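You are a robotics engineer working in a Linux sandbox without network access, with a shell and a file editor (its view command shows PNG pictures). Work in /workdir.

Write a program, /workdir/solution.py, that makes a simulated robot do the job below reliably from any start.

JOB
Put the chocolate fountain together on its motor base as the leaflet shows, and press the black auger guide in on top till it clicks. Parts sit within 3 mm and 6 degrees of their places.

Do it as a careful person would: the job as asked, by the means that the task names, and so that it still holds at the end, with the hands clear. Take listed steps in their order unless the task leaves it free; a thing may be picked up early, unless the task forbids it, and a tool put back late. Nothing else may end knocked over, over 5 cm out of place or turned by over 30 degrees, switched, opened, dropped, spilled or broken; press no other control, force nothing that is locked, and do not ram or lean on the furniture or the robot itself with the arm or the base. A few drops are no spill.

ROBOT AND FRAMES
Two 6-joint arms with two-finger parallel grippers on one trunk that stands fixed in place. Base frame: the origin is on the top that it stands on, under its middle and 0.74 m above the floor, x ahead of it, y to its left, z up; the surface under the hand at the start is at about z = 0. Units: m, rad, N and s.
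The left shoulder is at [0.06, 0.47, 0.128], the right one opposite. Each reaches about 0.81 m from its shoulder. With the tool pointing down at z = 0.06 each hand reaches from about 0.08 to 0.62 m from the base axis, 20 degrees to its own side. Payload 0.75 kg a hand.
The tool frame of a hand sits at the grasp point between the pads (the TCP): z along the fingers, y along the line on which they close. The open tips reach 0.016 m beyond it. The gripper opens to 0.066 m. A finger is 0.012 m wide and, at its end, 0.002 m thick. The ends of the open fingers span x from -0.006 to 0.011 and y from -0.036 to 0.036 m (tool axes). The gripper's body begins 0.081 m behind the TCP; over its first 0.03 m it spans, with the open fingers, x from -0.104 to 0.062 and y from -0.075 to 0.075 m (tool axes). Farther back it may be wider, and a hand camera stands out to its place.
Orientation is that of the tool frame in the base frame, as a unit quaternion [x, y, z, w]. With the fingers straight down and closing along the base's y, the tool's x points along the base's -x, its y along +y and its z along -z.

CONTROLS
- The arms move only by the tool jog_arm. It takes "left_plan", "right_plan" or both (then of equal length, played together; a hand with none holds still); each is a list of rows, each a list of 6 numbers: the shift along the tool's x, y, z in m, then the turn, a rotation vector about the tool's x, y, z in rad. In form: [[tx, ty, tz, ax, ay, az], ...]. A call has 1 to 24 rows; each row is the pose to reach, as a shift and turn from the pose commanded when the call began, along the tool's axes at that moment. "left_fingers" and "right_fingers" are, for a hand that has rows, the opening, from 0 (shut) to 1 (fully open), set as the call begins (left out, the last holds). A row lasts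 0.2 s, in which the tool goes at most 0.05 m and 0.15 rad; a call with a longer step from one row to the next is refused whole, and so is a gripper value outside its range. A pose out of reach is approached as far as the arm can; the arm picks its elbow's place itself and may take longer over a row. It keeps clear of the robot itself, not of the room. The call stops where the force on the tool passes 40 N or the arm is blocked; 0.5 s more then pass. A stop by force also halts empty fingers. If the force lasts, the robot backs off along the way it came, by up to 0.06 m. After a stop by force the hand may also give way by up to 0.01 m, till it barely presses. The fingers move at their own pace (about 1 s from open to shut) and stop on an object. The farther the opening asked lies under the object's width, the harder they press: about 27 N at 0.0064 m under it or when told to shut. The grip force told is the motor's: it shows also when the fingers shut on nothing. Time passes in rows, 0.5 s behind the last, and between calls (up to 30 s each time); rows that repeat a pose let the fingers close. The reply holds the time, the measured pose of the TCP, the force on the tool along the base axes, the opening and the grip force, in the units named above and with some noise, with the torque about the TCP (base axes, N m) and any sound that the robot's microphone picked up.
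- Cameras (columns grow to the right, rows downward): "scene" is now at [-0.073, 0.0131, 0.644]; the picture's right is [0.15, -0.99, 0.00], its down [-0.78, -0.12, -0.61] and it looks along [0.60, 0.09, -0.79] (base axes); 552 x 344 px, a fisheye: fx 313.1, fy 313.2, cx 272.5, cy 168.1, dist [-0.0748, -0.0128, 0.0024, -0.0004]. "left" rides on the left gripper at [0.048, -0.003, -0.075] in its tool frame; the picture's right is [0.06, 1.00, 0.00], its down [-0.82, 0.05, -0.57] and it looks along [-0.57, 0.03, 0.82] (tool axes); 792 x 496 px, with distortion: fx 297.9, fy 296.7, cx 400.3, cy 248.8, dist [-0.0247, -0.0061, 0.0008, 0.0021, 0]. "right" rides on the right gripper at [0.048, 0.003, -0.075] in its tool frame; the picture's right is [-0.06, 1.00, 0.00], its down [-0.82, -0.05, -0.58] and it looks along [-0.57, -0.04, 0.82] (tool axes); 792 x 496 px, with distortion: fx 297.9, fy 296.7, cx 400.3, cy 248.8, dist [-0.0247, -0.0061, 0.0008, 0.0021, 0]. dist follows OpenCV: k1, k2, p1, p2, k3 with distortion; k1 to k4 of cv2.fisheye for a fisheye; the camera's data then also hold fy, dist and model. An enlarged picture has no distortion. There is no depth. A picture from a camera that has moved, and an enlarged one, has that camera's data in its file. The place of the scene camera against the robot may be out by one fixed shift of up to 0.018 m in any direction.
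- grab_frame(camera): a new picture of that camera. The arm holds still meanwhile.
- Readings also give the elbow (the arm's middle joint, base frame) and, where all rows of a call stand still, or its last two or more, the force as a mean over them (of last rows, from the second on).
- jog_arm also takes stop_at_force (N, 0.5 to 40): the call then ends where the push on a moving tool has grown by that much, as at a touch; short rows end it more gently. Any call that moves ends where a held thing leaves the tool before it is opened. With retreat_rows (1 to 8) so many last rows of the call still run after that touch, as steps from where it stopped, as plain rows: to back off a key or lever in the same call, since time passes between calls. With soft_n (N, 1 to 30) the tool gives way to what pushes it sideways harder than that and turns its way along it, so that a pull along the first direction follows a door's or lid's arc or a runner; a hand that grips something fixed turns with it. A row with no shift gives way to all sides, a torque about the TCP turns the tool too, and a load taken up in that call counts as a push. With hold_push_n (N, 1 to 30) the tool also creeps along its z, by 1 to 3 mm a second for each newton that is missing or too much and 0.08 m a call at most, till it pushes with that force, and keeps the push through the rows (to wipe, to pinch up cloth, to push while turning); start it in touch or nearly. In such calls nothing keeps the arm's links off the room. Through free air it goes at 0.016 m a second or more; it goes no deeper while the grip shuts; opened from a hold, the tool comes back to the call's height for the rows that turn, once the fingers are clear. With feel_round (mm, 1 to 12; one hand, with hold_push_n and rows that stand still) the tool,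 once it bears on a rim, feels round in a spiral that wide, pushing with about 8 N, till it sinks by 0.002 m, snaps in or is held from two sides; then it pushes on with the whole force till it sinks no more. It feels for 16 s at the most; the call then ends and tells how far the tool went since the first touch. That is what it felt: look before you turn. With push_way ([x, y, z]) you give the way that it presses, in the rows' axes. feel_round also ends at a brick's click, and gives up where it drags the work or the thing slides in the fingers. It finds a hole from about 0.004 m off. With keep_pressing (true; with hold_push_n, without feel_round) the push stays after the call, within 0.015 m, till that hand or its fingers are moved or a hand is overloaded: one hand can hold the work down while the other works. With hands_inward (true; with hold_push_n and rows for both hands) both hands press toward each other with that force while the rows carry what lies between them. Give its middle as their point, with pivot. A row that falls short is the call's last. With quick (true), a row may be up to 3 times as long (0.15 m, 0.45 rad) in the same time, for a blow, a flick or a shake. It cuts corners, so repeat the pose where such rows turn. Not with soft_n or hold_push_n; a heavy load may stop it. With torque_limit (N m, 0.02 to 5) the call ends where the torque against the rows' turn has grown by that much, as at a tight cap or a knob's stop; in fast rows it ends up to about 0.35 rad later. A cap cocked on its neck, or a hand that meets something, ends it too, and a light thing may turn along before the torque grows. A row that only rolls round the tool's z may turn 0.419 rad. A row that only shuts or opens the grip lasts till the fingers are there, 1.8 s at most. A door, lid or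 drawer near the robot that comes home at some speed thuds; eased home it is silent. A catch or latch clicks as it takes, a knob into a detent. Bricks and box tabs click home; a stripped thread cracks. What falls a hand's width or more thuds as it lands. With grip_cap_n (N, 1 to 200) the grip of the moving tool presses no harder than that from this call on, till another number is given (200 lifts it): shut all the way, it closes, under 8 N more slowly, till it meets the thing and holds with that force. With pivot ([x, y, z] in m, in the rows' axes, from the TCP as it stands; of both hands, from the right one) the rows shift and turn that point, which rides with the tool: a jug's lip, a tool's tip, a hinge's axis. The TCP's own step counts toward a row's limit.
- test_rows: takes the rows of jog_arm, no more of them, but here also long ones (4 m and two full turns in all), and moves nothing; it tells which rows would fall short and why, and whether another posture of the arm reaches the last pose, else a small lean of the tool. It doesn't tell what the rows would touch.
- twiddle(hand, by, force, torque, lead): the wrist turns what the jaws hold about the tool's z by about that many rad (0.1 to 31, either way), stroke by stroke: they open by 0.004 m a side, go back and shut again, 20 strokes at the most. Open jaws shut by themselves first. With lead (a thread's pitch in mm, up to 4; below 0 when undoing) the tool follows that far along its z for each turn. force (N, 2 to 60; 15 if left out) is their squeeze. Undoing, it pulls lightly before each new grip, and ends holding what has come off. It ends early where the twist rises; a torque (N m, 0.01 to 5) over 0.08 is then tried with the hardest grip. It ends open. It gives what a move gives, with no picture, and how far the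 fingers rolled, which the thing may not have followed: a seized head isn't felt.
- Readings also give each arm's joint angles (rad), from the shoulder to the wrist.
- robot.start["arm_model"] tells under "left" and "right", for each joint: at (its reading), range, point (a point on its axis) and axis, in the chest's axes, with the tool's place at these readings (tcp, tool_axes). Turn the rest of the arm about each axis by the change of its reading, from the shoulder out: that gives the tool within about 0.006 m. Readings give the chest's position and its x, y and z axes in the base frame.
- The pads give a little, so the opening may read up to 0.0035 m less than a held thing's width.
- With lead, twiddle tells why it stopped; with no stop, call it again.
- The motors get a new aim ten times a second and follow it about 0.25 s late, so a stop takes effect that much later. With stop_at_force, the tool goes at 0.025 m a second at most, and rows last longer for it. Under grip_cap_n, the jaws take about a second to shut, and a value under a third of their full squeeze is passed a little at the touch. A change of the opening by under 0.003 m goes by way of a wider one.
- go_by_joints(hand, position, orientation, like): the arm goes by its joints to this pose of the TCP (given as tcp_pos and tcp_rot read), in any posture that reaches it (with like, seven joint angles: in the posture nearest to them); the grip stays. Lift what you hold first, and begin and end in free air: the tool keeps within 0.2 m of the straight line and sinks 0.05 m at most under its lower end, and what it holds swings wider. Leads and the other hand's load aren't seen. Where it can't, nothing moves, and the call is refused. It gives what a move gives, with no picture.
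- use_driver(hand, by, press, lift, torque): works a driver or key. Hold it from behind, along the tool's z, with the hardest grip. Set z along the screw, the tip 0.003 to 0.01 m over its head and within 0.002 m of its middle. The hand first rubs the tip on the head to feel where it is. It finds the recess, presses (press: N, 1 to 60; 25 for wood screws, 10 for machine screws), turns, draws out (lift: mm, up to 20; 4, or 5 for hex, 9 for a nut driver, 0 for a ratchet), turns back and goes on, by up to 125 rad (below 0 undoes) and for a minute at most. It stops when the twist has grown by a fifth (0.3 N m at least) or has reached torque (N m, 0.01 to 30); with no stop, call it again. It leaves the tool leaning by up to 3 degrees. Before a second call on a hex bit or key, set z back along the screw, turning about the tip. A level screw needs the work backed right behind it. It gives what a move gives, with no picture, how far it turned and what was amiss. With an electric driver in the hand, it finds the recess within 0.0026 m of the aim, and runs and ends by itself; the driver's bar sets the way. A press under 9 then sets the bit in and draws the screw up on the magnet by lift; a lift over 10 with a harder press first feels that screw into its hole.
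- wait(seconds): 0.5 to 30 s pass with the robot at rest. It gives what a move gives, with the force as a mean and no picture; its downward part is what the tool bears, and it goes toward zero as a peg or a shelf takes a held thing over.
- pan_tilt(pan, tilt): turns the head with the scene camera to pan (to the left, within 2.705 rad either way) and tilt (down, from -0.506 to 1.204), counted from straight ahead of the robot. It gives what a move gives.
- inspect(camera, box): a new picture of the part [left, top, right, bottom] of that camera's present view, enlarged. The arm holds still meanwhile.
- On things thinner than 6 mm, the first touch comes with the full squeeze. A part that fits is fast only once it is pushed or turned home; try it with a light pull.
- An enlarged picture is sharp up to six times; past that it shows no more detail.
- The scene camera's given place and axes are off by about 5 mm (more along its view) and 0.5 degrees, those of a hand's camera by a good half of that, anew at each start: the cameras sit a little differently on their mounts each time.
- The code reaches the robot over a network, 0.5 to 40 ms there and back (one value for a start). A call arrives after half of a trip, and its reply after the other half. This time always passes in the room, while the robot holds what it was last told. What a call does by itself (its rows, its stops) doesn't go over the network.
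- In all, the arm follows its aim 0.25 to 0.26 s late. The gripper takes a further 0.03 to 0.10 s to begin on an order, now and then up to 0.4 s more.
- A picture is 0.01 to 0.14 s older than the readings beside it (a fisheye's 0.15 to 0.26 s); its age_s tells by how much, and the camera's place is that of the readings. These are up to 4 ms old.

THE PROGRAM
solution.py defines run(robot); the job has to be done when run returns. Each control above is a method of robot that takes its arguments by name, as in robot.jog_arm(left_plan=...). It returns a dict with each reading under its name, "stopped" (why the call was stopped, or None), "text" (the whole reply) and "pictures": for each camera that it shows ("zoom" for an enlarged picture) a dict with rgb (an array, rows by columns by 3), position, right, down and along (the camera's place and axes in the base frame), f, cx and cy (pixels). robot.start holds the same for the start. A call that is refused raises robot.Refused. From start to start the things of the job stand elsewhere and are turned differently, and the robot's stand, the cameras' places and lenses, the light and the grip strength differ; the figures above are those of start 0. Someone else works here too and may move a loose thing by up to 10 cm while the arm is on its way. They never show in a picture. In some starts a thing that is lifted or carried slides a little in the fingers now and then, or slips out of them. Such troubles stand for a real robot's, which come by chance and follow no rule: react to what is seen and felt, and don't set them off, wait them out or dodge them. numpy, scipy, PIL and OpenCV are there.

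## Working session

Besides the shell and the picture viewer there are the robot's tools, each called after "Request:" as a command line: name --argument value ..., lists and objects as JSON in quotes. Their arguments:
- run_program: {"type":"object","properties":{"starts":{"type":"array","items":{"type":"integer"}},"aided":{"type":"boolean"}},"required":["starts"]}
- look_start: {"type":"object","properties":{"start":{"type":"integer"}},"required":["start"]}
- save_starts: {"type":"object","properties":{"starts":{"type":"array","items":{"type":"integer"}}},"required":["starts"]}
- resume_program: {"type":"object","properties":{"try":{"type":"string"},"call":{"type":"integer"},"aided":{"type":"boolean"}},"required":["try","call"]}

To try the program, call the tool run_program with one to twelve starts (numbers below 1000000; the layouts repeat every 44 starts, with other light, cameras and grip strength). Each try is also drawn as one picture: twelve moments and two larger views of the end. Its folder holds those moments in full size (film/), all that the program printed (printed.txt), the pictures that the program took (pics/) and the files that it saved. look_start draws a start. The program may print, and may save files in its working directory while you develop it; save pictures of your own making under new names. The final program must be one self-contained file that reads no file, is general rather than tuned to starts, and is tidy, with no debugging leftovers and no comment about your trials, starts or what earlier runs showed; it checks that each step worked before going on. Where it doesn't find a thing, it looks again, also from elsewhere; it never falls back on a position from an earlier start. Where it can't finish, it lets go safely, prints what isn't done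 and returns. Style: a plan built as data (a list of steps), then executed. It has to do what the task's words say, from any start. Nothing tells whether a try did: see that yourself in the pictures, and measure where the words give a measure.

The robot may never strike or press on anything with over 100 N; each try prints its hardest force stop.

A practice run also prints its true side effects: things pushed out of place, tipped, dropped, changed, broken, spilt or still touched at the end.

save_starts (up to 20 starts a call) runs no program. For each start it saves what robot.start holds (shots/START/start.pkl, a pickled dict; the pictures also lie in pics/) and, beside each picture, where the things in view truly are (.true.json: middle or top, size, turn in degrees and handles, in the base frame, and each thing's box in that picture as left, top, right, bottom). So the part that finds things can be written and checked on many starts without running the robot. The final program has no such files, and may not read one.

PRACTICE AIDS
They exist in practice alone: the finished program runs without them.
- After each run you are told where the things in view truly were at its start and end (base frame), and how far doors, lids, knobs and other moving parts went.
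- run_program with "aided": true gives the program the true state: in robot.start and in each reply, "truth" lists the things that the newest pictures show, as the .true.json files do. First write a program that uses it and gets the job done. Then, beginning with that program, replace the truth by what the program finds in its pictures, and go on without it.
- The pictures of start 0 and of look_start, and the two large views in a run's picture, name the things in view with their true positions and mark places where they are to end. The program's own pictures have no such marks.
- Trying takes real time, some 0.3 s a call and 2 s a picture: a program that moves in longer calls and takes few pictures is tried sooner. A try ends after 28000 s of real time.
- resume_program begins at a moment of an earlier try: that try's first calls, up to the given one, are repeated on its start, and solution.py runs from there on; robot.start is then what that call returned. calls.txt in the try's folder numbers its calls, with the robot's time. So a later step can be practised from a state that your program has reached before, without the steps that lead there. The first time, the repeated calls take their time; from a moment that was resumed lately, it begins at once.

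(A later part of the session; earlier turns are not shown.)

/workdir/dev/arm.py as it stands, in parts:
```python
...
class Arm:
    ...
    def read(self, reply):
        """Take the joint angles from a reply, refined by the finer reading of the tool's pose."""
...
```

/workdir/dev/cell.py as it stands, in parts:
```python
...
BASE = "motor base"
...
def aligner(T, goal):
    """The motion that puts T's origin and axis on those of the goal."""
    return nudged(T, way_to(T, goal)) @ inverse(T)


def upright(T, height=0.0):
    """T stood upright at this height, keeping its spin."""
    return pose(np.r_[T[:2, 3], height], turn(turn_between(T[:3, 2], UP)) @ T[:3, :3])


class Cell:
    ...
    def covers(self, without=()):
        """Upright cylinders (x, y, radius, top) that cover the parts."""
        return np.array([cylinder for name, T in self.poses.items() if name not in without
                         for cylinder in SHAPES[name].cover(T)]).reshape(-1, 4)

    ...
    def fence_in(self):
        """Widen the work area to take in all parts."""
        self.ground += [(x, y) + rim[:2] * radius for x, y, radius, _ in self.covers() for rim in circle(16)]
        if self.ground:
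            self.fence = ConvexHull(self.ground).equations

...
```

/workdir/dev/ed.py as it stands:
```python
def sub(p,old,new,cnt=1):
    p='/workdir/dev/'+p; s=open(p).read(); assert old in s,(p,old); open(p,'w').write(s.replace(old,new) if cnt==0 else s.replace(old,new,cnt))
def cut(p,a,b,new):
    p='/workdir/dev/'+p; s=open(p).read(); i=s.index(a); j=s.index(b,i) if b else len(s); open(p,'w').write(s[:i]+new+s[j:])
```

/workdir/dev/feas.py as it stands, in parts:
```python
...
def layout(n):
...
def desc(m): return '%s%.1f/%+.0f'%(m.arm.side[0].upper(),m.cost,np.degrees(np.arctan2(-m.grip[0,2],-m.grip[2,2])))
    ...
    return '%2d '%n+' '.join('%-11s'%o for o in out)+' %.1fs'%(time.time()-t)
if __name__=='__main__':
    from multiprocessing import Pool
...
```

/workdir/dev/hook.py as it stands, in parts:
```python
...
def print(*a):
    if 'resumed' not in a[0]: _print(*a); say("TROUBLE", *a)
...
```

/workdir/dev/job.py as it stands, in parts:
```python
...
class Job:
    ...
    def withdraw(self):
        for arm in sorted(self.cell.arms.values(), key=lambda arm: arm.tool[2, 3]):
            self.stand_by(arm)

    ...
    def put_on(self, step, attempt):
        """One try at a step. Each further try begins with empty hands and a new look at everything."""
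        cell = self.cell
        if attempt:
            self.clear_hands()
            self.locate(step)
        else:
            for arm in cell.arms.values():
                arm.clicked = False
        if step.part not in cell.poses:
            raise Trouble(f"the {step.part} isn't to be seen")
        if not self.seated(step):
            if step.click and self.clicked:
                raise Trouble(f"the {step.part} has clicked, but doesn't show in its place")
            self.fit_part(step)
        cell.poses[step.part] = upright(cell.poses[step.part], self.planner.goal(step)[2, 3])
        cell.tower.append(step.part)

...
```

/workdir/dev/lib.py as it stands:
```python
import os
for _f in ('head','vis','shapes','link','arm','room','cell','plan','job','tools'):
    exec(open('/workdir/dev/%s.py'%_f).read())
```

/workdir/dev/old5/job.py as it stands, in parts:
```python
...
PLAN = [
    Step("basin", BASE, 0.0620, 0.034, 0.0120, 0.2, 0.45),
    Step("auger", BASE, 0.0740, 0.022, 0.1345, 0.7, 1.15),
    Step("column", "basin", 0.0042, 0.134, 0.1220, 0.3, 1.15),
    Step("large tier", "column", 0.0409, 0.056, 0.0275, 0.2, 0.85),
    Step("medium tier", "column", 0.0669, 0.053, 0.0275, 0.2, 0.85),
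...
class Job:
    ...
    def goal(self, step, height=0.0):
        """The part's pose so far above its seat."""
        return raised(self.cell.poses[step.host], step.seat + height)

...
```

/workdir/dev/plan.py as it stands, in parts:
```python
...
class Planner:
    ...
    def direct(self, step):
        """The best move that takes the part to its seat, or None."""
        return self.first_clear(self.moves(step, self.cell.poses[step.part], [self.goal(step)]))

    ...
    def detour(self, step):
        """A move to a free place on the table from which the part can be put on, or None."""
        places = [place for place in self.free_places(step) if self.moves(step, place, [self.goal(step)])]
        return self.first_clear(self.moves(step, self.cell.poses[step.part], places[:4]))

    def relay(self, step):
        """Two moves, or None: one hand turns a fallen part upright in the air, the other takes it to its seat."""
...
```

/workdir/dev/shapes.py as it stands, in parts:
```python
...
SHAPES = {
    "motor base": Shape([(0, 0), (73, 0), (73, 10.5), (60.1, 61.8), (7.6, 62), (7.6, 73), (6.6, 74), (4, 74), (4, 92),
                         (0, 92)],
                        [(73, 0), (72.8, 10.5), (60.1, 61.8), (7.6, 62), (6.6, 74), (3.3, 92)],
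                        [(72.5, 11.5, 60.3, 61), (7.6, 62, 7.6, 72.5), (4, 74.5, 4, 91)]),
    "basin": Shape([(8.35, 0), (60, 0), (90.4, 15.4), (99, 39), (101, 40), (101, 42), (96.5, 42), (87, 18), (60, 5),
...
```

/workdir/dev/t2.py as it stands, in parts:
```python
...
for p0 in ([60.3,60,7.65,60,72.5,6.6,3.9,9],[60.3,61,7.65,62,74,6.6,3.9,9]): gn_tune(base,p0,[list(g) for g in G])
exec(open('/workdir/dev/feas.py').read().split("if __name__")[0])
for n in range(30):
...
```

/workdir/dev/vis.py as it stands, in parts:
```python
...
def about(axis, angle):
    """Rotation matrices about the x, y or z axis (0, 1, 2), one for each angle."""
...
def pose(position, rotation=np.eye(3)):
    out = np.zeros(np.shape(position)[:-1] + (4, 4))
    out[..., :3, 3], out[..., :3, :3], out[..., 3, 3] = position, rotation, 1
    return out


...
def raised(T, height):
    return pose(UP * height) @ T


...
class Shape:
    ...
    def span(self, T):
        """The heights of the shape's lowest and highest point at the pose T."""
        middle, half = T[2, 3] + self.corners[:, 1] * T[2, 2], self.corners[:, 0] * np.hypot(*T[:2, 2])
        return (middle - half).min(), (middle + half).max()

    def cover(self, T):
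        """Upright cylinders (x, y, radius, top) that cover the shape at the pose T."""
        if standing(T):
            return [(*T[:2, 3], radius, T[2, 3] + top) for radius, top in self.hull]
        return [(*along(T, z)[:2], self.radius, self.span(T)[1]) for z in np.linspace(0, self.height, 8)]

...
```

```bash
cd /workdir; awk '/===== auger state/,/===== column/' runs/028_start25/dbg.txt | cut -c1-200 | head -60; echo; grep -n "" runs/028_start25/dbg.txt | awk '/===== crown/,/===== auger guide/' | cut -c1-200 | head -60
```

```text
c79 ===== auger state_79 real 155s cpu 12s {'left': '[14 -3 12 -40 -16 -19]', 'right': '[-11 -2 -2 83 12 -25]'}
c80 #41 follow_tower Stack score 0.76 n756 moved [0.5 0.3 0.1 0.6 -2.4]
c82 #42 train_on_tower Stack score 0.65 n684 moved [0.5 -3.4 1.1 0.1 -0.8]
c83 #43 train_on_tower Stack score 0.62 n807 moved [-0.5 2.1 -0.9 0.5 0.0]
c83 move auger 0.53 left [-0.20 -0.73 2.24 -0.24 1.49 1.06] [-0.94 -0.19 1.63 -0.15 1.46 0.55] [0 0 60] lean 16
c84   left travel miss [0.8 -1.6 0.2 -7.4 4.1] F [3.5 -0.7 3.5] gap [66.0]
c85   aim_at gauge moved [-0.5 -0.3 0.3] F [3.5 -0.7 3.5] [2.0 -2.6 0.7] dt 0.8
c87   gauge 3 [6.6 4.7 7.6 2.7 1.0 4.4] q [-0.21 -0.73 2.23 -0.20 1.51 1.08] lead [0.8 -1.3 -11.7 -2.6 3.5 1.0]
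c89 #44 look_before_grip auger score 0.63 n313 moved [1.2 -1.0 -1.8 3.6 -4.6]
c90   fingers left 0.036 gap [36.0]
c91   left bring miss [0.6 0.9 -1.0 -0.2 -3.1] F [0.2 -1.0 3.9] gap [36.0]
c93 #45 look_before_grip auger score 0.68 n378 moved [0.1 0.3 0.3 -1.9 -0.5]
c94   left approach miss [-0.7 -0.6 0.7 1.0 4.2] F [0.6 -0.8 3.2] gap [36.0]
c96 #46 look_before_grip auger score 0.64 n363 moved [-0.2 -0.0 0.1 0.1 -0.2]
c97 MOVED auger [0.216, 0.389, 0.083] [0.219, 0.384, 0.083] tilt 5
c97   fingers left 0.000 gap [0.0]
c97 TROUBLE Trouble: the fingers missed the auger.
c97 ===== again state_97 real 180s cpu 15s {'left': '[14 0 6 -41 -12 -32]', 'right': '[-10 -3 -2 82 12 -24]'}
c99 MOVED auger [0.219, 0.384, 0.083] [0.216, 0.389, 0.083] tilt 0
c99   left rise miss [1.1 -1.6 -0.7 -9.1 4.1] F [-2.5 0.4 -3.5] gap [0.0]
c100   left travel miss [-1.1 0.9 -0.7 1.6 -4.8] F [-4.9 -1.1 -4.9] gap [0.0]
c101   fingers left 0.066 gap [66.0]
c102 #47 follow_tower Stack score 0.76 n761 moved [0.1 0.1 -0.0 0.3 -1.9]
c103 #48 confirm auger stand score 0.83 n114 moved [-0.1 -0.1 -1.4 -0.3 0.3] at [222 388 5] tilt 0
c104 #49 confirm column score 0.78 n631 moved [-0.3 -0.4 -0.7 0.3 2.4] at [107 266 73] tilt 0
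c105 #50 confirm crown score 0.73 n367 moved [0.1 0.0 -3.0 -1.2 2.9] at [440 107 8] tilt 0
c105 #51 confirm crown score 0.37 n313 moved [7.3 0.8 -0.5 -0.3 0.8] at [447 108 10] tilt 180
c106 #52 confirm small tier score 0.94 n341 moved [0.2 -0.0 -1.0 -2.1 1.8] at [220 -150 15] tilt 0
c107 #53 confirm large tier score 0.72 n349 moved [-0.2 0.0 -1.8 -2.0 1.4] at [441 -195 15] tilt 0
c108 #54 confirm auger guide score 0.68 n136 moved [0.5 0.1 -0.4 -0.2 -0.3] at [363 81 17] tilt 0
c108 #55 confirm auger guide score 0.29 n121 moved [-8.2 -2.7 -0.0 -0.2 0.2] at [354 78 17] tilt 180
c109 #56 confirm medium tier score 0.83 n343 moved [0.0 -0.0 -2.4 -1.2 2.2] at [386 -29 14] tilt 0
c110 #57 confirm auger score 0.72 n312 moved [-0.1 1.2 -0.4 0.5 2.2] at [222 387 83] tilt 0
c111 #58 follow_tower Stack score 0.76 n761 moved [-0.0 0.0 -0.0 0.4 -1.8]
c113 #59 train_on_tower Stack score 0.65 n684 moved [0.4 -3.0 1.1 -0.2 -0.1]
c114 #60 train_on_tower Stack score 0.62 n807 moved [-0.4 2.4 -1.0 0.8 -0.3]
c114 move auger 0.51 left [-0.20 -0.73 2.24 -0.24 1.49 1.06] [-0.96 -0.19 1.64 -0.12 1.44 0.43] [0 0 60] lean 16
c115   left travel miss [1.0 0.1 -0.2 2.3 0.8] F [3.3 1.9 3.1] gap [66.0]
c116   aim_at gauge moved [-0.1 -0.0 -0.3] F [3.3 1.9 3.1] [2.4 1.4 3.1] dt 0.7
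c118   gauge 3 [6.9 5.5 7.6 1.5 1.0 4.0] q [-0.23 -0.74 2.25 -0.20 1.50 1.09] lead [0.6 -4.4 -7.1 -4.7 -2.2 -0.6]
c120 #61 look_before_grip auger score 0.65 n318 moved [-0.1 -0.9 0.1 0.4 0.4]
c121   fingers left 0.036 gap [36.0]
c122   left bring miss [-1.2 0.2 -0.5 1.8 2.1] F [1.5 -2.3 3.6] gap [36.0]
c124 #62 look_before_grip auger score 0.66 n378 moved [0.1 -0.1 -0.2 -0.7 -0.8]
c125   left approach miss [1.1 2.0 1.3 1.7 -2.4] F [-0.6 0.3 1.8] gap [36.0]
c127 #63 look_before_grip auger score 0.61 n362 moved [-0.1 0.3 0.1 0.9 -0.5]
c128   fingers left 0.000 gap [8.5]
c129   left pick miss [0.0 -2.8 0.2 1.9 8.3] F [-2.6 -1.0 -3.9] gap [8.5]
c131 #64 check_grip auger score 0.68 n305 moved [0.1 -2.6 0.2 -11.9 -2.4]
c131   pads at [1.3 -0.6 132.7] up 1.000
c132   left travel miss [0.7 2.9 1.9 -13.3 -6.5] F [-3.0 5.9 -4.7] gap [8.5]
c133   aim_at gauge moved [0.1 0.0 0.1] F [-3.0 5.9 -4.7] [0.7 1.7 -2.1] dt 0.7
c135   gauge 3 [4.7 4.8 10.6 4.8 1.3 1.7] q [-0.98 -0.18 1.62 -0.08 1.46 0.46] lead [1.7 -12.4 -9.9 -2.0 -1.8 2.3]
c137 #65 check_grip auger score 0.58 n305 moved [-0.3 0.8 -0.8 4.3 -0.3]
c137   pads at [1.4 -0.2 133.5] up 1.000
c141 #67 sight auger score 0.65 n788 moved [0.4 1.7 0.2 -2.6 -2.8] sd [0.5 0.6 0.8] SEAT [-0.4 -2.2 60.5 -3.8 -0.1] ERR [-0.4 0.1 -0.5] tilt 0 A [0.6 0.3 -0.6] [-0.5 2.8 -1.2] [0.7 0.8 -1.4]
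c142   left bring miss [-0.6 0.3 0.5 1.5 3.0] F [2.9 -5.0 2.3] gap [8.5]
c143   left bring miss [1.3 -0.4 0.8 -1.3 -3.5] F [0.3 -3.2 0.9] gap [8.5]
c144   left land miss [-0.3 0.5 -0.5 2.3 -3.4] F [3.1 -6.5 3.5] gap [8.5]
c148 #69 sight auger score 0.65 n958 moved [0.3 -0.2 0.4 0.1 -1.3] sd [0.4 0.5 0.7] SEAT [-0.1 -0.9 22.7 -1.9 2.6] ERR [-0.9 -0.8 -0.3] tilt 0 A [0.3 0.1 -0.3] [-0.5 3.8 -1.6] [0.3 -0.5 -1.8]

291:c396 ===== crown state_396 real 737s cpu 48s {'left': '[18 4 1 -33 -9 -45]', 'right': '[-31 1 1 83 35 -54]'}
292:c397 #143 follow_tower Stack score 0.71 n572 moved [0.2 0.0 -0.2 -1.6 -0.5]
293:c399 #144 train_on_tower Stack score 0.67 n695 moved [1.6 -1.4 1.0 2.1 -3.2]
294:c400 #145 train_on_tower Stack score 0.70 n493 moved [-1.2 1.7 -0.6 -3.1 2.5]
295:c400 move crown 0.35 left [-0.77 0.54 1.27 0.00 1.19 -0.00] [-1.02 -0.09 1.49 -0.01 1.60 0.09] [0 0 60] lean 8
296:c401   left travel miss [3.8 0.5 9.7 -10.3 -23.8] F [-6.0 5.4 -0.1] gap [66.0]
297:c402   aim_at gauge moved [0.8 -0.5 0.3] F [-6.0 5.4 -0.1] [-4.5 6.4 -0.4] dt 0.7
298:c404   gauge 3 [5.0 11.9 7.4 3.3 1.4 3.7] q [-0.79 0.56 1.26 0.02 1.20 0.04] lead [-0.4 -19.3 -9.7 1.6 -1.2 -0.6]
299:c406 #146 look_before_grip crown score 0.72 n500 moved [0.7 2.4 -1.2 1.4 -2.7]
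300:c407   left bring miss [-0.5 -0.1 0.1 -6.5 -1.0] F [-0.4 0.3 1.4] gap [66.0]
301:c409 #147 look_before_grip crown score 0.69 n656 moved [-0.2 -0.3 0.1 -1.3 3.2]
302:c410   left approach miss [0.0 0.5 -1.4 6.2 5.1] F [-0.5 -1.9 2.3] gap [66.0]
303:c412 #148 look_before_grip crown score 0.72 n661 moved [0.0 -0.2 0.0 2.1 0.8]
304:c413   fingers left 0.000 gap [55.0]
305:c414 STOPPED jog_arm stopped in row 8 (left hand): the held thing left the tool
306:c415   aim_at play moved [-0.4 0.4 -0.0] F [-3.6 3.9 -1.5] [-3.9 3.4 -1.7] dt 0.7
307:c415 TROUBLE Trouble: the left arm didn't get there: stopped in row 8 (left hand): the held thing left the tool; the commanded pose is now the measured one.
308:c415 ===== again state_415 real 762s cpu 50s {'left': '[17 2 1 -34 -8 -45]', 'right': '[-31 2 2 83 35 -54]'}
309:c417   left travel miss [2.4 -0.2 -3.9 -3.0 21.4] F [3.7 -1.0 3.2] gap [0.0]
310:c418   fingers left 0.066 gap [66.0]
311:c419 #149 follow_tower Stack score 0.71 n576 moved [-0.1 -0.1 -0.2 -1.9 -0.3]
312:c420 #150 confirm auger stand score 0.84 n114 moved [-0.0 -0.0 -1.3 -0.3 0.3] at [222 388 5] tilt 0
313:c421 #151 confirm auger guide score 0.68 n134 moved [-0.5 -0.1 0.3 -0.2 -0.3] at [362 81 17] tilt 0
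314:c421 #152 confirm auger guide score 0.23 n105 moved [-3.0 5.6 0.1 0.0 0.0] at [360 86 17] tilt 180
315:c422 #153 confirm crown score 0.76 n368 moved [-5.6 -1.6 -2.8 -1.4 2.9] at [434 107 8] tilt 0
316:c422 #154 confirm crown score 0.36 n313 moved [1.6 -0.9 -0.4 -0.3 0.7] at [441 108 10] tilt 180
317:c423 #155 follow_tower Stack score 0.71 n576 moved [-0.0 0.0 -0.2 -1.6 -0.3]
318:c425 #156 train_on_tower Stack score 0.68 n696 moved [1.6 -1.5 0.9 1.9 -3.0]
319:c426 #157 train_on_tower Stack score 0.70 n493 moved [-1.2 1.9 -0.6 -3.1 2.1]
320:c426 move crown 0.35 left [-0.77 0.53 1.29 -0.00 1.18 0.00] [-1.02 -0.10 1.49 -0.01 1.61 0.11] [0 0 60] lean 8
321:c427   left travel miss [1.9 0.7 12.6 -18.7 -16.5] F [-6.1 6.9 -0.6] gap [66.0]
322:c428   aim_at gauge moved [0.1 -0.1 0.1] F [-6.1 6.9 -0.6] [-6.4 6.7 0.2] dt 0.7
323:c430   gauge 3 [3.9 14.6 6.7 5.1 1.0 2.0] q [-0.79 0.56 1.28 0.04 1.19 0.04] lead [1.0 -21.0 -11.6 -3.1 -1.2 1.8]
324:c432 #158 look_before_grip crown score 0.72 n510 moved [0.6 1.6 -0.1 -0.0 -1.4]
325:c433   left bring miss [1.0 2.0 -0.7 1.8 -3.0] F [0.9 -1.6 2.4] gap [66.0]
326:c435 #159 look_before_grip crown score 0.68 n654 moved [0.1 -0.4 0.0 -1.4 1.4]
327:c436   left approach miss [-1.0 -0.7 0.2 1.9 7.0] F [0.3 -2.0 2.8] gap [66.0]
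328:c438 #160 look_before_grip crown score 0.73 n662 moved [-0.3 0.0 0.0 1.9 2.1]
329:c439   fingers left 0.000 gap [55.0]
330:c440   left pick miss [1.1 0.1 -1.3 3.4 -5.7] F [0.8 -1.3 -4.6] gap [55.0]
331:c442 #161 check_grip crown score 0.69 n583 moved [2.3 1.9 -0.0 -1.3 1.0]
332:c442   pads at [-1.1 -1.0 15.0] up 1.000
333:c443   left travel miss [-0.0 -1.0 -6.7 8.6 7.5] F [3.2 -5.8 2.9] gap [55.0]
334:c444   aim_at gauge moved [-0.6 0.7 -1.2] F [3.2 -5.8 2.9] [4.2 -6.6 4.5] dt 0.7
335:c446   gauge 3 [4.0 8.3 8.1 5.4 1.0 2.4] q [-1.04 -0.11 1.50 0.02 1.61 0.15] lead [1.8 -8.9 -15.2 -1.2 3.6 0.2]
336:c448 #162 check_grip crown score 0.64 n581 moved [-0.6 0.5 0.1 1.3 -0.5]
337:c448   pads at [-0.3 -1.2 14.9] up 1.000
338:c452 #164 sight crown score 0.75 n974 moved [-1.0 -1.2 -1.0 -2.4 1.7] sd [0.4 0.5 0.4] SEAT [-3.3 1.5 62.8 -5.0 2.9] ERR [0.7 -0.5 0.3] tilt 0 A [-1.1 -0.9 2.0] [0.1 0.5 -0.4] [-1.0 -1.2 -1.3]
339:c453   left bring miss [-0.1 0.0 -0.3 -1.7 -0.8] F [-0.9 -2.2 2.7] gap [55.0]
340:c454   left bring miss [0.9 -0.5 -0.6 -2.6 -4.1] F [3.1 -6.6 3.4] gap [55.0]
341:c455   left land miss [-0.6 1.6 -1.0 8.9 4.0] F [2.3 -5.8 2.8] gap [55.0]
342:c456   left land miss [-0.0 -0.3 1.3 -5.5 -3.0] F [2.6 -6.7 3.6] gap [55.0]
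343:c460 #166 sight crown score 0.74 n1116 moved [-0.0 0.2 0.1 -1.2 -3.7] sd [0.3 0.4 0.3] SEAT [-0.1 0.7 16.7 4.5 -0.5] ERR [0.9 -0.4 0.2] tilt 0 A [-1.4 -1.0 2.3] [0.1 1.1 -0.7] [-0.0 -0.0 -0.5]
344:c462   aim_at press moved [0.1 0.1 0.1] F [1.4 -4.7 10.3] [-0.4 0.2 -0.4] dt 0.7
345:c462   press (7, 3.6)  F [-0.4 0.2 -0.4] gap [55.0] z 226.0
346:c466 #168 sight crown score 0.72 n1018 moved [0.3 0.2 -0.3 10.8 6.2] sd [0.3 0.4 0.3] SEAT [0.3 0.3 0.1 -7.6 -8.4] ERR [0.2 0.4 -0.4] tilt 1 A [-0.7 -0.6 1.6] [0.0 0.5 -0.5] [-0.0 0.1 -0.4]
347:c467   fingers left 0.066 gap [66.0]
348:c468   left rise miss [-1.0 -1.7 1.4 -6.4 5.6] F [-2.5 4.9 -4.2] gap [66.0]
349:c469   left travel miss [-0.2 -0.2 -2.7 -0.2 10.7] F [4.5 -0.9 3.3] gap [66.0]
350:c472 #169 see_on_tower crown score 0.73 n884 moved [-0.0 -0.1 -0.2 1.8 10.4] SEAT [0.2 0.3 -0.2 -5.7 2.0] ERR [0.3 0.3 -0.7] tilt 0 A [-0.5 -0.5 1.4] [0.1 0.5 -0.4]
```

```bash
cd /workdir; awk '/===== basin state/,/===== auger state/' runs/028_start16/dbg.txt | grep -E "sight|see_on|press|check|pads" | cut -c1-230; echo; awk '/===== basin state/,/===== column state/' runs/028_start24/dbg.txt | grep -E "sight|see_on|press|follow|train" | cut -c1-230
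```

```text
c46 #30 check_grip basin score 0.69 n354 moved [-0.4 -0.3 0.1 0.5 -0.3]
c46   pads at [0.0 -1.6 12.4] up 1.000
c52 #31 check_grip basin score 0.61 n352 moved [-0.0 0.2 -0.2 1.2 0.2]
c52   pads at [0.1 -1.8 12.6] up 1.000
c56 #33 sight basin score 0.71 n971 moved [3.9 0.8 -0.0 -13.7 5.5] sd [0.7 1.0 0.8] SEAT [4.7 -2.7 54.4 -10.0 3.9] ERR [-0.2 0.5 -0.6] tilt 0 A [-0.2 -0.4 0.1] [0.2 0.6 -0.6] no
c62 #35 sight basin score 0.71 n1032 moved [0.2 -0.1 -0.5 -0.7 1.8] sd [0.6 0.9 0.9] SEAT [-0.6 0.1 34.1 -1.9 3.6] ERR [-0.5 1.2 -0.9] tilt 1 A [-0.4 -0.3 0.3] [0.3 0.5 -0.8] no
c64   aim_at press moved [0.1 0.2 0.1] F [0.8 -1.0 7.5] [-0.4 0.0 -4.5] dt 0.7
c64   press (7, 3.6)  F [-0.4 0.0 -4.5] gap [62.8] z 94.1
c68 #37 sight basin score 0.36 n473 moved [-0.6 1.3 0.6 151.5 47.1] sd [3.4 1.0 4.6] SEAT [2.0 -1.8 9.4 117.9 29.4] ERR [-0.3 -0.3 -0.7] tilt 10 A [-0.6 -0.1 0.6] [0.4 -0.0 -0.2] no
c73 #39 sight basin score 0.64 n1027 moved [-0.9 -0.0 1.0 24.6 62.3] sd [0.5 0.9 0.9] SEAT [-0.9 -0.2 15.3 24.4 61.9] ERR [-0.6 0.3 0.2] tilt 4 A [-0.5 -0.1 0.4] [0.3 0.1 -0.4] no
c79 #41 sight basin score 0.69 n1012 moved [-0.3 0.7 -1.1 -4.9 11.4] sd [0.5 0.8 0.8] SEAT [-0.2 1.4 13.6 -2.3 12.2] ERR [-0.9 0.4 -0.4] tilt 1 A [-0.5 -0.1 0.4] [0.2 0.5 -0.7] no
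c84 #43 sight basin score 0.69 n1004 moved [0.2 -0.1 -0.0 -2.8 1.2] sd [0.5 0.8 0.8] SEAT [0.1 0.4 12.8 -1.0 -1.1] ERR [-0.9 0.4 -1.2] tilt 1 A [-0.5 -0.1 0.4] [0.1 0.1 -0.4] no
c86   aim_at press moved [-0.1 -0.1 0.1] F [-8.1 7.1 3.6] [-1.0 1.5 -3.2] dt 0.8
c86   press (7, 3.6) {'feel_round': 3} F [-1.0 1.5 -3.2] gap [62.4] z 82.0
c90 #45 sight basin score 0.68 n974 moved [0.3 -0.2 0.7 -3.6 11.0] sd [0.5 0.7 0.8] SEAT [0.0 0.4 -1.2 -16.7 7.3] ERR [0.2 0.8 -1.2] tilt 0 A [-0.1 -0.6 0.4] [0.9 -0.1 -0.6] no
c96 #46 see_on_tower basin score 0.56 n1343 moved [-0.6 -0.5 0.8 3.6 -3.9] SEAT [-0.6 -0.0 -0.4 -13.1 3.3] ERR [-0.5 0.3 -0.4] tilt 0 A [-0.2 -0.4 0.7] [0.7 -0.2 -0.4]

c27 #24 follow_tower Stack score 0.74 n380 moved [-1.5 -0.2 -0.2 1.8 -3.3]
c29 #25 train_on_tower Stack score 0.72 n284 moved [40.3 22.7 79.1 126.0 -38.8]
c30 #26 train_on_tower Stack score 0.69 n375 moved [-0.4 0.1 0.3 2.1 3.3]
c56 #33 sight basin score 0.73 n954 moved [-3.7 3.0 -2.6 2.0 4.4] sd [0.7 1.2 0.8] SEAT [-5.2 -4.9 52.1 2.4 11.5] ERR [0.1 -0.9 -0.9] tilt 0 A [-0.6 -0.3 0.2] [-0.2 -0.2 0.4] no
c66 #35 sight basin score 0.69 n987 moved [0.7 0.2 -0.9 -2.9 -2.1] sd [0.5 1.0 0.8] SEAT [1.0 1.2 32.1 2.2 -5.8] ERR [0.9 0.2 -1.9] tilt 1 A [-0.7 -0.4 0.1] [0.4 1.1 -1.0] no
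c72 #37 sight basin score 0.68 n998 moved [-0.1 0.0 0.2 -0.5 1.0] sd [0.5 1.0 0.8] SEAT [-1.0 0.0 34.1 1.2 3.5] ERR [1.1 -0.0 -0.9] tilt 0 A [-0.8 -0.5 0.2] [0.3 0.5 -0.6] no
c74   aim_at press moved [0.1 0.1 0.1] F [-1.9 1.6 10.7] [2.3 -2.4 0.2] dt 0.8
c74   press (7, 3.6)  F [2.3 -2.4 0.2] gap [62.4] z 85.1
c78 #39 sight basin score 0.64 n988 moved [-0.1 -0.1 0.4 0.1 4.4] sd [0.4 0.8 0.7] SEAT [-0.5 -0.7 -1.1 -4.8 8.6] ERR [-0.3 -0.6 -1.1] tilt 0 A [-0.8 -0.5 -0.0] [0.1 -1.0 1.0] no
c85 #40 see_on_tower basin score 0.55 n1326 moved [-1.6 -0.3 1.9 8.5 -0.6] SEAT [-2.1 -1.0 0.8 3.7 8.1] ERR [-1.9 -1.0 0.8] tilt 0 A [-0.9 -0.4 0.3] [-1.9 0.8 1.4]
c86 #41 follow_tower Stack score 0.67 n814 moved [0.8 0.5 0.3 1.9 3.0]
c88 #42 train_on_tower Stack score 0.58 n710 moved [2.0 -9.6 3.4 5.2 5.5]
c89 #43 train_on_tower Stack score 0.56 n826 moved [0.1 -0.7 0.3 -2.2 -0.3]
c118 #50 sight auger score 0.61 n873 moved [-2.4 0.8 -0.3 0.5 -1.2] sd [0.6 0.6 0.8] SEAT [-1.8 4.4 53.2 31.6 25.2] ERR [-1.0 -0.8 0.1] tilt 2 A [0.8 0.5 -1.6] [-0.1 -0.0 -0.1] [-2.1 0.3 -2.5]
c126 #52 sight auger score 0.63 n1029 moved [0.2 0.4 0.5 3.7 -1.4] sd [0.4 0.5 0.7] SEAT [0.6 1.0 23.3 4.8 -3.7] ERR [-1.6 -1.4 0.3] tilt 0 A [0.9 0.6 -1.6] [-0.2 0.0 -0.3] [-0.1 0.1 -1.4]
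c128   aim_at press moved [0.1 -0.2 0.5] F [1.6 -2.4 9.2] [0.2 -0.2 -0.2] dt 0.7
c128   press (7, 3.6)  F [0.2 -0.2 -0.2] gap [4.6] z 237.4
c132 #54 sight auger score 0.64 n1009 moved [-4.6 5.8 0.3 42.0 33.8] sd [0.4 0.5 0.7] SEAT [1.7 -1.2 19.1 19.0 7.2] ERR [-1.7 -0.5 0.1] tilt 1 A [1.1 0.7 -1.9] [-0.1 0.3 -0.3] [-0.8 -0.4 -1.7]
c140 #56 sight auger score 0.64 n1026 moved [0.0 -0.2 0.1 -1.3 -0.3] sd [0.4 0.5 0.7] SEAT [0.8 -1.9 21.1 -1.7 2.7] ERR [-2.0 -0.7 0.1] tilt 0 A [0.9 0.6 -1.7] [0.2 0.2 -0.1] [2.2 -3.5 -0.8]
c145 #58 sight auger score 0.63 n1030 moved [-0.1 0.2 -0.5 0.9 0.0] sd [0.4 0.5 0.7] SEAT [0.3 0.5 21.3 -2.3 -1.1] ERR [-1.8 -1.3 0.3] tilt 0 A [0.9 0.6 -1.7] [0.2 0.3 0.1] [2.4 -3.7 -0.6]
c147   aim_at press moved [-0.5 -0.3 0.2] F [-0.8 0.9 11.0] [0.6 1.0 -1.4] dt 0.8
c147   press (7, 3.6) {'feel_round': 3} F [0.6 1.0 -1.4] gap [4.6] z 217.0
c151 #60 sight auger score 0.65 n1018 moved [-8.4 6.8 0.8 55.2 65.9] sd [0.4 0.5 0.7] SEAT [-2.2 -0.4 0.6 26.2 37.3] ERR [-1.5 -1.2 0.5] tilt 3 A [0.3 0.3 -1.2] [0.1 0.1 0.0] [1.9 -3.8 -0.4]
c158 #61 see_on_tower auger score 0.60 n749 moved [0.4 0.1 -0.4 -23.7 -37.2] SEAT [-1.8 -0.2 0.1 2.5 0.1] ERR [-1.8 -1.4 0.1] tilt 0 A [0.3 0.3 -1.1] [0.2 0.5 -0.1]
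```

```bash
cd /workdir/dev; cat > /tmp/e.py <<'EOF'
exec(open('ed.py').read())
sub('job.py','''        cell.poses[step.part] = upright(cell.poses[step.part], self.planner.goal(step)[2, 3])
''','''        cell.poses[step.part] = aligner(cell.poses[step.part], self.planner.goal(step)) @ cell.poses[step.part]
''')
EOF
python3 /tmp/e.py; cat tools.py; cat > feas2.py <<'EOF'
src=open('/workdir/dev/feas.py').read(); exec(src[:src.index("if __name__")])
def case(a):
    n,name,tilt=a; rng=np.random.default_rng(n*7+len(name)); job,c=layout(n); t=time.time()
    for step in PLAN:
        if step.part==name: break
        c.poses[step.part]=job.planner.goal(step,0); c.tower.append(step.part)
    job.withdraw(); sh=SHAPES[name]; home=c.poses.pop(name)[:3,3]
    for _ in range(200):
        R=about(2,rng.uniform(0,6.3))@about(1,tilt); mid=home*(1,1,0)+np.r_[rng.normal(0,0.05,2),0]
        T=pose(mid-R[:,2]*sh.height/2,R); T=raised(T,-sh.span(T)[0])
        cov=np.array(sh.cover(T)); oth=np.vstack([c.covers(['basin']),(0.06,0.47,0.11,0),(0.06,-0.47,0.11,0),(-0.07,0,0.06,0)])
        if (np.linalg.norm(cov[:,None,:2]-oth[:,:2],axis=2)>cov[:,None,2]+oth[:,2]).all(): break
    c.poses[name]=T; c.fence_in()
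    m=job.planner.direct(step); out='---'
    if m: out='dir '+desc(m)
    elif step.foot and (r:=job.planner.relay(step)): out='rel '+desc(r[0])+' '+desc(r[1])
    elif (m:=job.planner.detour(step)): out='det '+desc(m)
    return '%2d %-11s %.2f at %s d%.0f %s %.0fs'%(n,name,tilt,np.round(mid[:2],2),1e3*np.linalg.norm(mid[:2]-c.poses[BASE][:2,3]),out,time.time()-t)
if __name__=='__main__':
    from multiprocessing import Pool
    kinds=[('auger',np.pi/2),('column',1.63),('crown',np.pi),('auger guide',1.94),('auger guide',np.pi)]
    with Pool(4) as p: print('\n'.join(p.map(case,[(n,*k) for k in kinds for n in range(0,30,3)],1)))
EOF
nproc; time OMP_NUM_THREADS=1 python3 feas2.py
```

```text
import pickle,glob,sys,os
sys.path.insert(0,'/workdir')
from mont import mont
np.set_printoptions(precision=4,suppress=True,linewidth=170)
TRUE={'motor base':'fountain motor base','basin':'fountain basin','column':'fountain column'}
def overlay(view,items,others=(),scale=1,crop=None):
    im=cv2.cvtColor(view.rgb,cv2.COLOR_RGB2BGR)
    if scale!=1: im=cv2.resize(im,None,fx=scale,fy=scale,interpolation=cv2.INTER_CUBIC)
    allp=[]
    for k,(sh,T) in enumerate(items):
        P,N=outline(view,sh,T,[o for j,o in enumerate(items) if j!=k]+list(others),spacing=7/scale)
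        U=(view.project(P)+0.5)*scale-0.5; allp.append(U)
        for u in U: cv2.circle(im,tuple(int(x) for x in np.round(u*16)),12,[(0,0,255),(0,255,0),(255,255,0),(255,0,255)][k%4],-1,cv2.LINE_AA,4)
    if crop is not None and len(allp[0]):
        U=allp[0]; c=(U.min(0)+U.max(0))/2; s=(U.max(0)-U.min(0)).max()/2*crop
        M=np.float32([[1,0,s-c[0]],[0,1,s-c[1]]]); im=cv2.warpAffine(im,M,(int(2*s),int(2*s)))
    return im
2
 0 auger       1.57 at [0.09 0.26] d229 --- 6s
 3 auger       1.57 at [0.01 0.25] d303 --- 5s
 6 auger       1.57 at [0.07 0.3 ] d248 --- 6s
 9 auger       1.57 at [0.14 0.25] d220 dir L3.1/-58 0s
12 auger       1.57 at [0.17 0.32] d347 --- 5s
15 auger       1.57 at [0.27 0.43] d320 dir L2.8/+82 0s
18 auger       1.57 at [0.27 0.38] d358 --- 5s
21 auger       1.57 at [0.02 0.27] d304 dir L2.6/-50 0s
24 auger       1.57 at [0.23 0.35] d255 dir L3.3/-82 0s
27 auger       1.57 at [0.11 0.31] d320 --- 5s
 0 column      1.63 at [0.07 0.08] d231 dir L2.0/-77 0s
 3 column      1.63 at [0.42 0.06] d198 dir R2.5/-53 0s
 6 column      1.63 at [0.05 0.16] d178 dir R2.5/-69 0s
 9 column      1.63 at [0.15 0.2 ] d168 dir L2.8/+69 0s
12 column      1.63 at [0.44 0.04] d209 --- 4s
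15 column      1.63 at [0.08 0.22] d243 dir L2.4/+69 0s
18 column      1.63 at [0.08 0.12] d210 --- 4s
21 column      1.63 at [ 0.11 -0.01] d175 dir R1.3/+53 0s
24 column      1.63 at [0.12 0.11] d208 --- 5s
27 column      1.63 at [ 0.1  -0.06] d195 dir R2.0/-77 0s
 0 crown       3.14 at [ 0.16 -0.05] d247 rel R5.4/-124 L1.1/+32 9s
 3 crown       3.14 at [-0.11 -0.08] d353 --- 6s
 6 crown       3.14 at [ 0.22 -0.19] d284 rel L5.3/-124 R1.0/+32 5s
 9 crown       3.14 at [ 0.31 -0.15] d227 rel L5.7/-124 R1.1/+16 3s
12 crown       3.14 at [ 0.11 -0.15] d178 rel R6.6/-124 L0.9/+16 8s
15 crown       3.14 at [0.31 0.01] d102 --- 7s
18 crown       3.14 at [0.46 0.16] d237 rel R6.4/-132 L0.7/+8 2s
21 crown       3.14 at [-0.01 -0.16] d361 rel R6.2/-132 L1.3/+40 4s
24 crown       3.14 at [0.16 0.04] d194 rel R6.0/-148 L0.7/+16 8s
27 crown       3.14 at [ 0.29 -0.17] d205 rel L6.2/-148 R0.6/+24 3s
 0 auger guide 1.94 at [0.48 0.25] d208 --- 14s
 3 auger guide 1.94 at [ 0.31 -0.12] d180 rel R5.3/+103 L1.6/+32 1s
 6 auger guide 1.94 at [0.13 0.27] d199 --- 4s
 9 auger guide 1.94 at [0.4  0.17] d270 rel L3.5/+95 R1.6/+16 5s
12 auger guide 1.94 at [0.36 0.2 ] d251 --- 8s
15 auger guide 1.94 at [0.19 0.23] d161 --- 16s
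18 auger guide 1.94 at [ 0.06 -0.14] d252 --- 4s
21 auger guide 1.94 at [ 0.25 -0.15] d222 --- 8s
24 auger guide 1.94 at [ 0.28 -0.06] d188 --- 13s
27 auger guide 1.94 at [0.13 0.05] d145 --- 9s
 0 auger guide 3.14 at [0.48 0.25] d208 --- 11s
 3 auger guide 3.14 at [ 0.31 -0.12] d180 --- 4s
 6 auger guide 3.14 at [0.13 0.27] d199 rel L5.8/+132 R0.9/+32 5s
 9 auger guide 3.14 at [0.4  0.17] d270 rel R4.6/-132 L1.0/+24 3s
12 auger guide 3.14 at [0.36 0.2 ] d251 rel L6.2/-124 R0.7/+8 2s
15 auger guide 3.14 at [0.19 0.23] d161 --- 10s
18 auger guide 3.14 at [ 0.06 -0.14] d252 rel R6.3/-124 L0.7/+8 4s
21 auger guide 3.14 at [ 0.25 -0.15] d222 --- 8s
24 auger guide 3.14 at [ 0.28 -0.06] d188 rel R5.6/-148 L0.6/+16 8s
27 auger guide 3.14 at [0.13 0.05] d145 rel R6.3/-148 L0.5/+8 6s
real	1m3.196s
user	2m0.198s
sys	0m4.007s
```

```bash
cd /workdir; grep -H -B1 -A2 "left the tool" runs/0*/dbg.txt | grep -v TROUBLE | grep -E "STOPPED|MOVED|miss|fingers|press" | sed 's/runs\///; s/\/dbg.txt//' | cut -c1-170; grep -l "left the tool" runs/0*/dbg.txt | wc -l; grep -l "===== auger guide" runs/0*/dbg.txt | wc -l; grep -h " move " runs/028*/dbg.txt | awk '{k=$3; l[k]=l[k]" "$NF} END{for(k in l) print k, l[k]}'
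```

```text
024_start10-c42   fingers 0.0 gap [63.6]
024_start10:c43 STOPPED jog_arm stopped in row 10 (left hand): the held thing left the tool
024_start10-c46   left travel miss [0.9 0.7 -0.1 -0.2 1.7] F [-4.2 -1.2 -3.2] gap [0.0]
026_start10-c42   fingers 0.0 gap [63.6]
026_start10:c43 STOPPED jog_arm stopped in row 9 (left hand): the held thing left the tool
026_start10-c46   left travel miss [1.2 -0.3 1.5 -6.9 -1.4] F [-3.1 -1.5 -3.7] gap [0.0]
026_start10-c289   right land miss [0.9 -0.7 -0.8 -2.5 -0.0] F [6.3 16.9 1.2] gap [55.8]
026_start10:c290 STOPPED jog_arm stopped in row 6 (right hand): the held thing left the tool
026_start10-c294 MOVED fountain column [0.277, 0.168, 0.196] [0.273, 0.168, 0.14] tilt 0
026_start10:c294 STOPPED jog_arm stopped in row 10 (right hand): the held thing left the tool
026_start10-c297   right travel miss [0.1 0.9 -3.0 9.1 13.2] F [5.6 1.3 3.3] gap [0.0]
026_start16-c327   fingers 0.0 gap [51.2]
026_start16:c328 STOPPED jog_arm stopped in row 9 (right hand): the held thing left the tool
026_start16-c331   right travel miss [3.8 -1.1 -4.8 8.3 12.7] F [5.2 2.0 3.3] gap [0.0]
026_start16-c466   fingers 0.0 gap [56.4]
026_start16:c467 STOPPED jog_arm stopped in row 11 (left hand): the held thing left the tool
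026_start16-c470   left travel miss [2.0 1.6 -1.2 -8.5 13.0] F [4.9 -1.4 3.3] gap [0.0]
028_start25-c413   fingers left 0.000 gap [55.0]
028_start25:c414 STOPPED jog_arm stopped in row 8 (left hand): the held thing left the tool
028_start25-c417   left travel miss [2.4 -0.2 -3.9 -3.0 21.4] F [3.7 -1.0 3.2] gap [0.0]
4
32
crown  -8 24 0 8 8 16 24 24 16
column  40 48 16 -24 24 32 40 32
small  48 32 48 24 16 24 24 32
basin  8 8 16 8 16 8 8 8
auger  24 16 40 32 40 32 16 16 -16 40 0 48 24 56 32 48 32
large  48 32 40 48 32 24 24 32
medium  8 32 24 16 16 24 24 32
```

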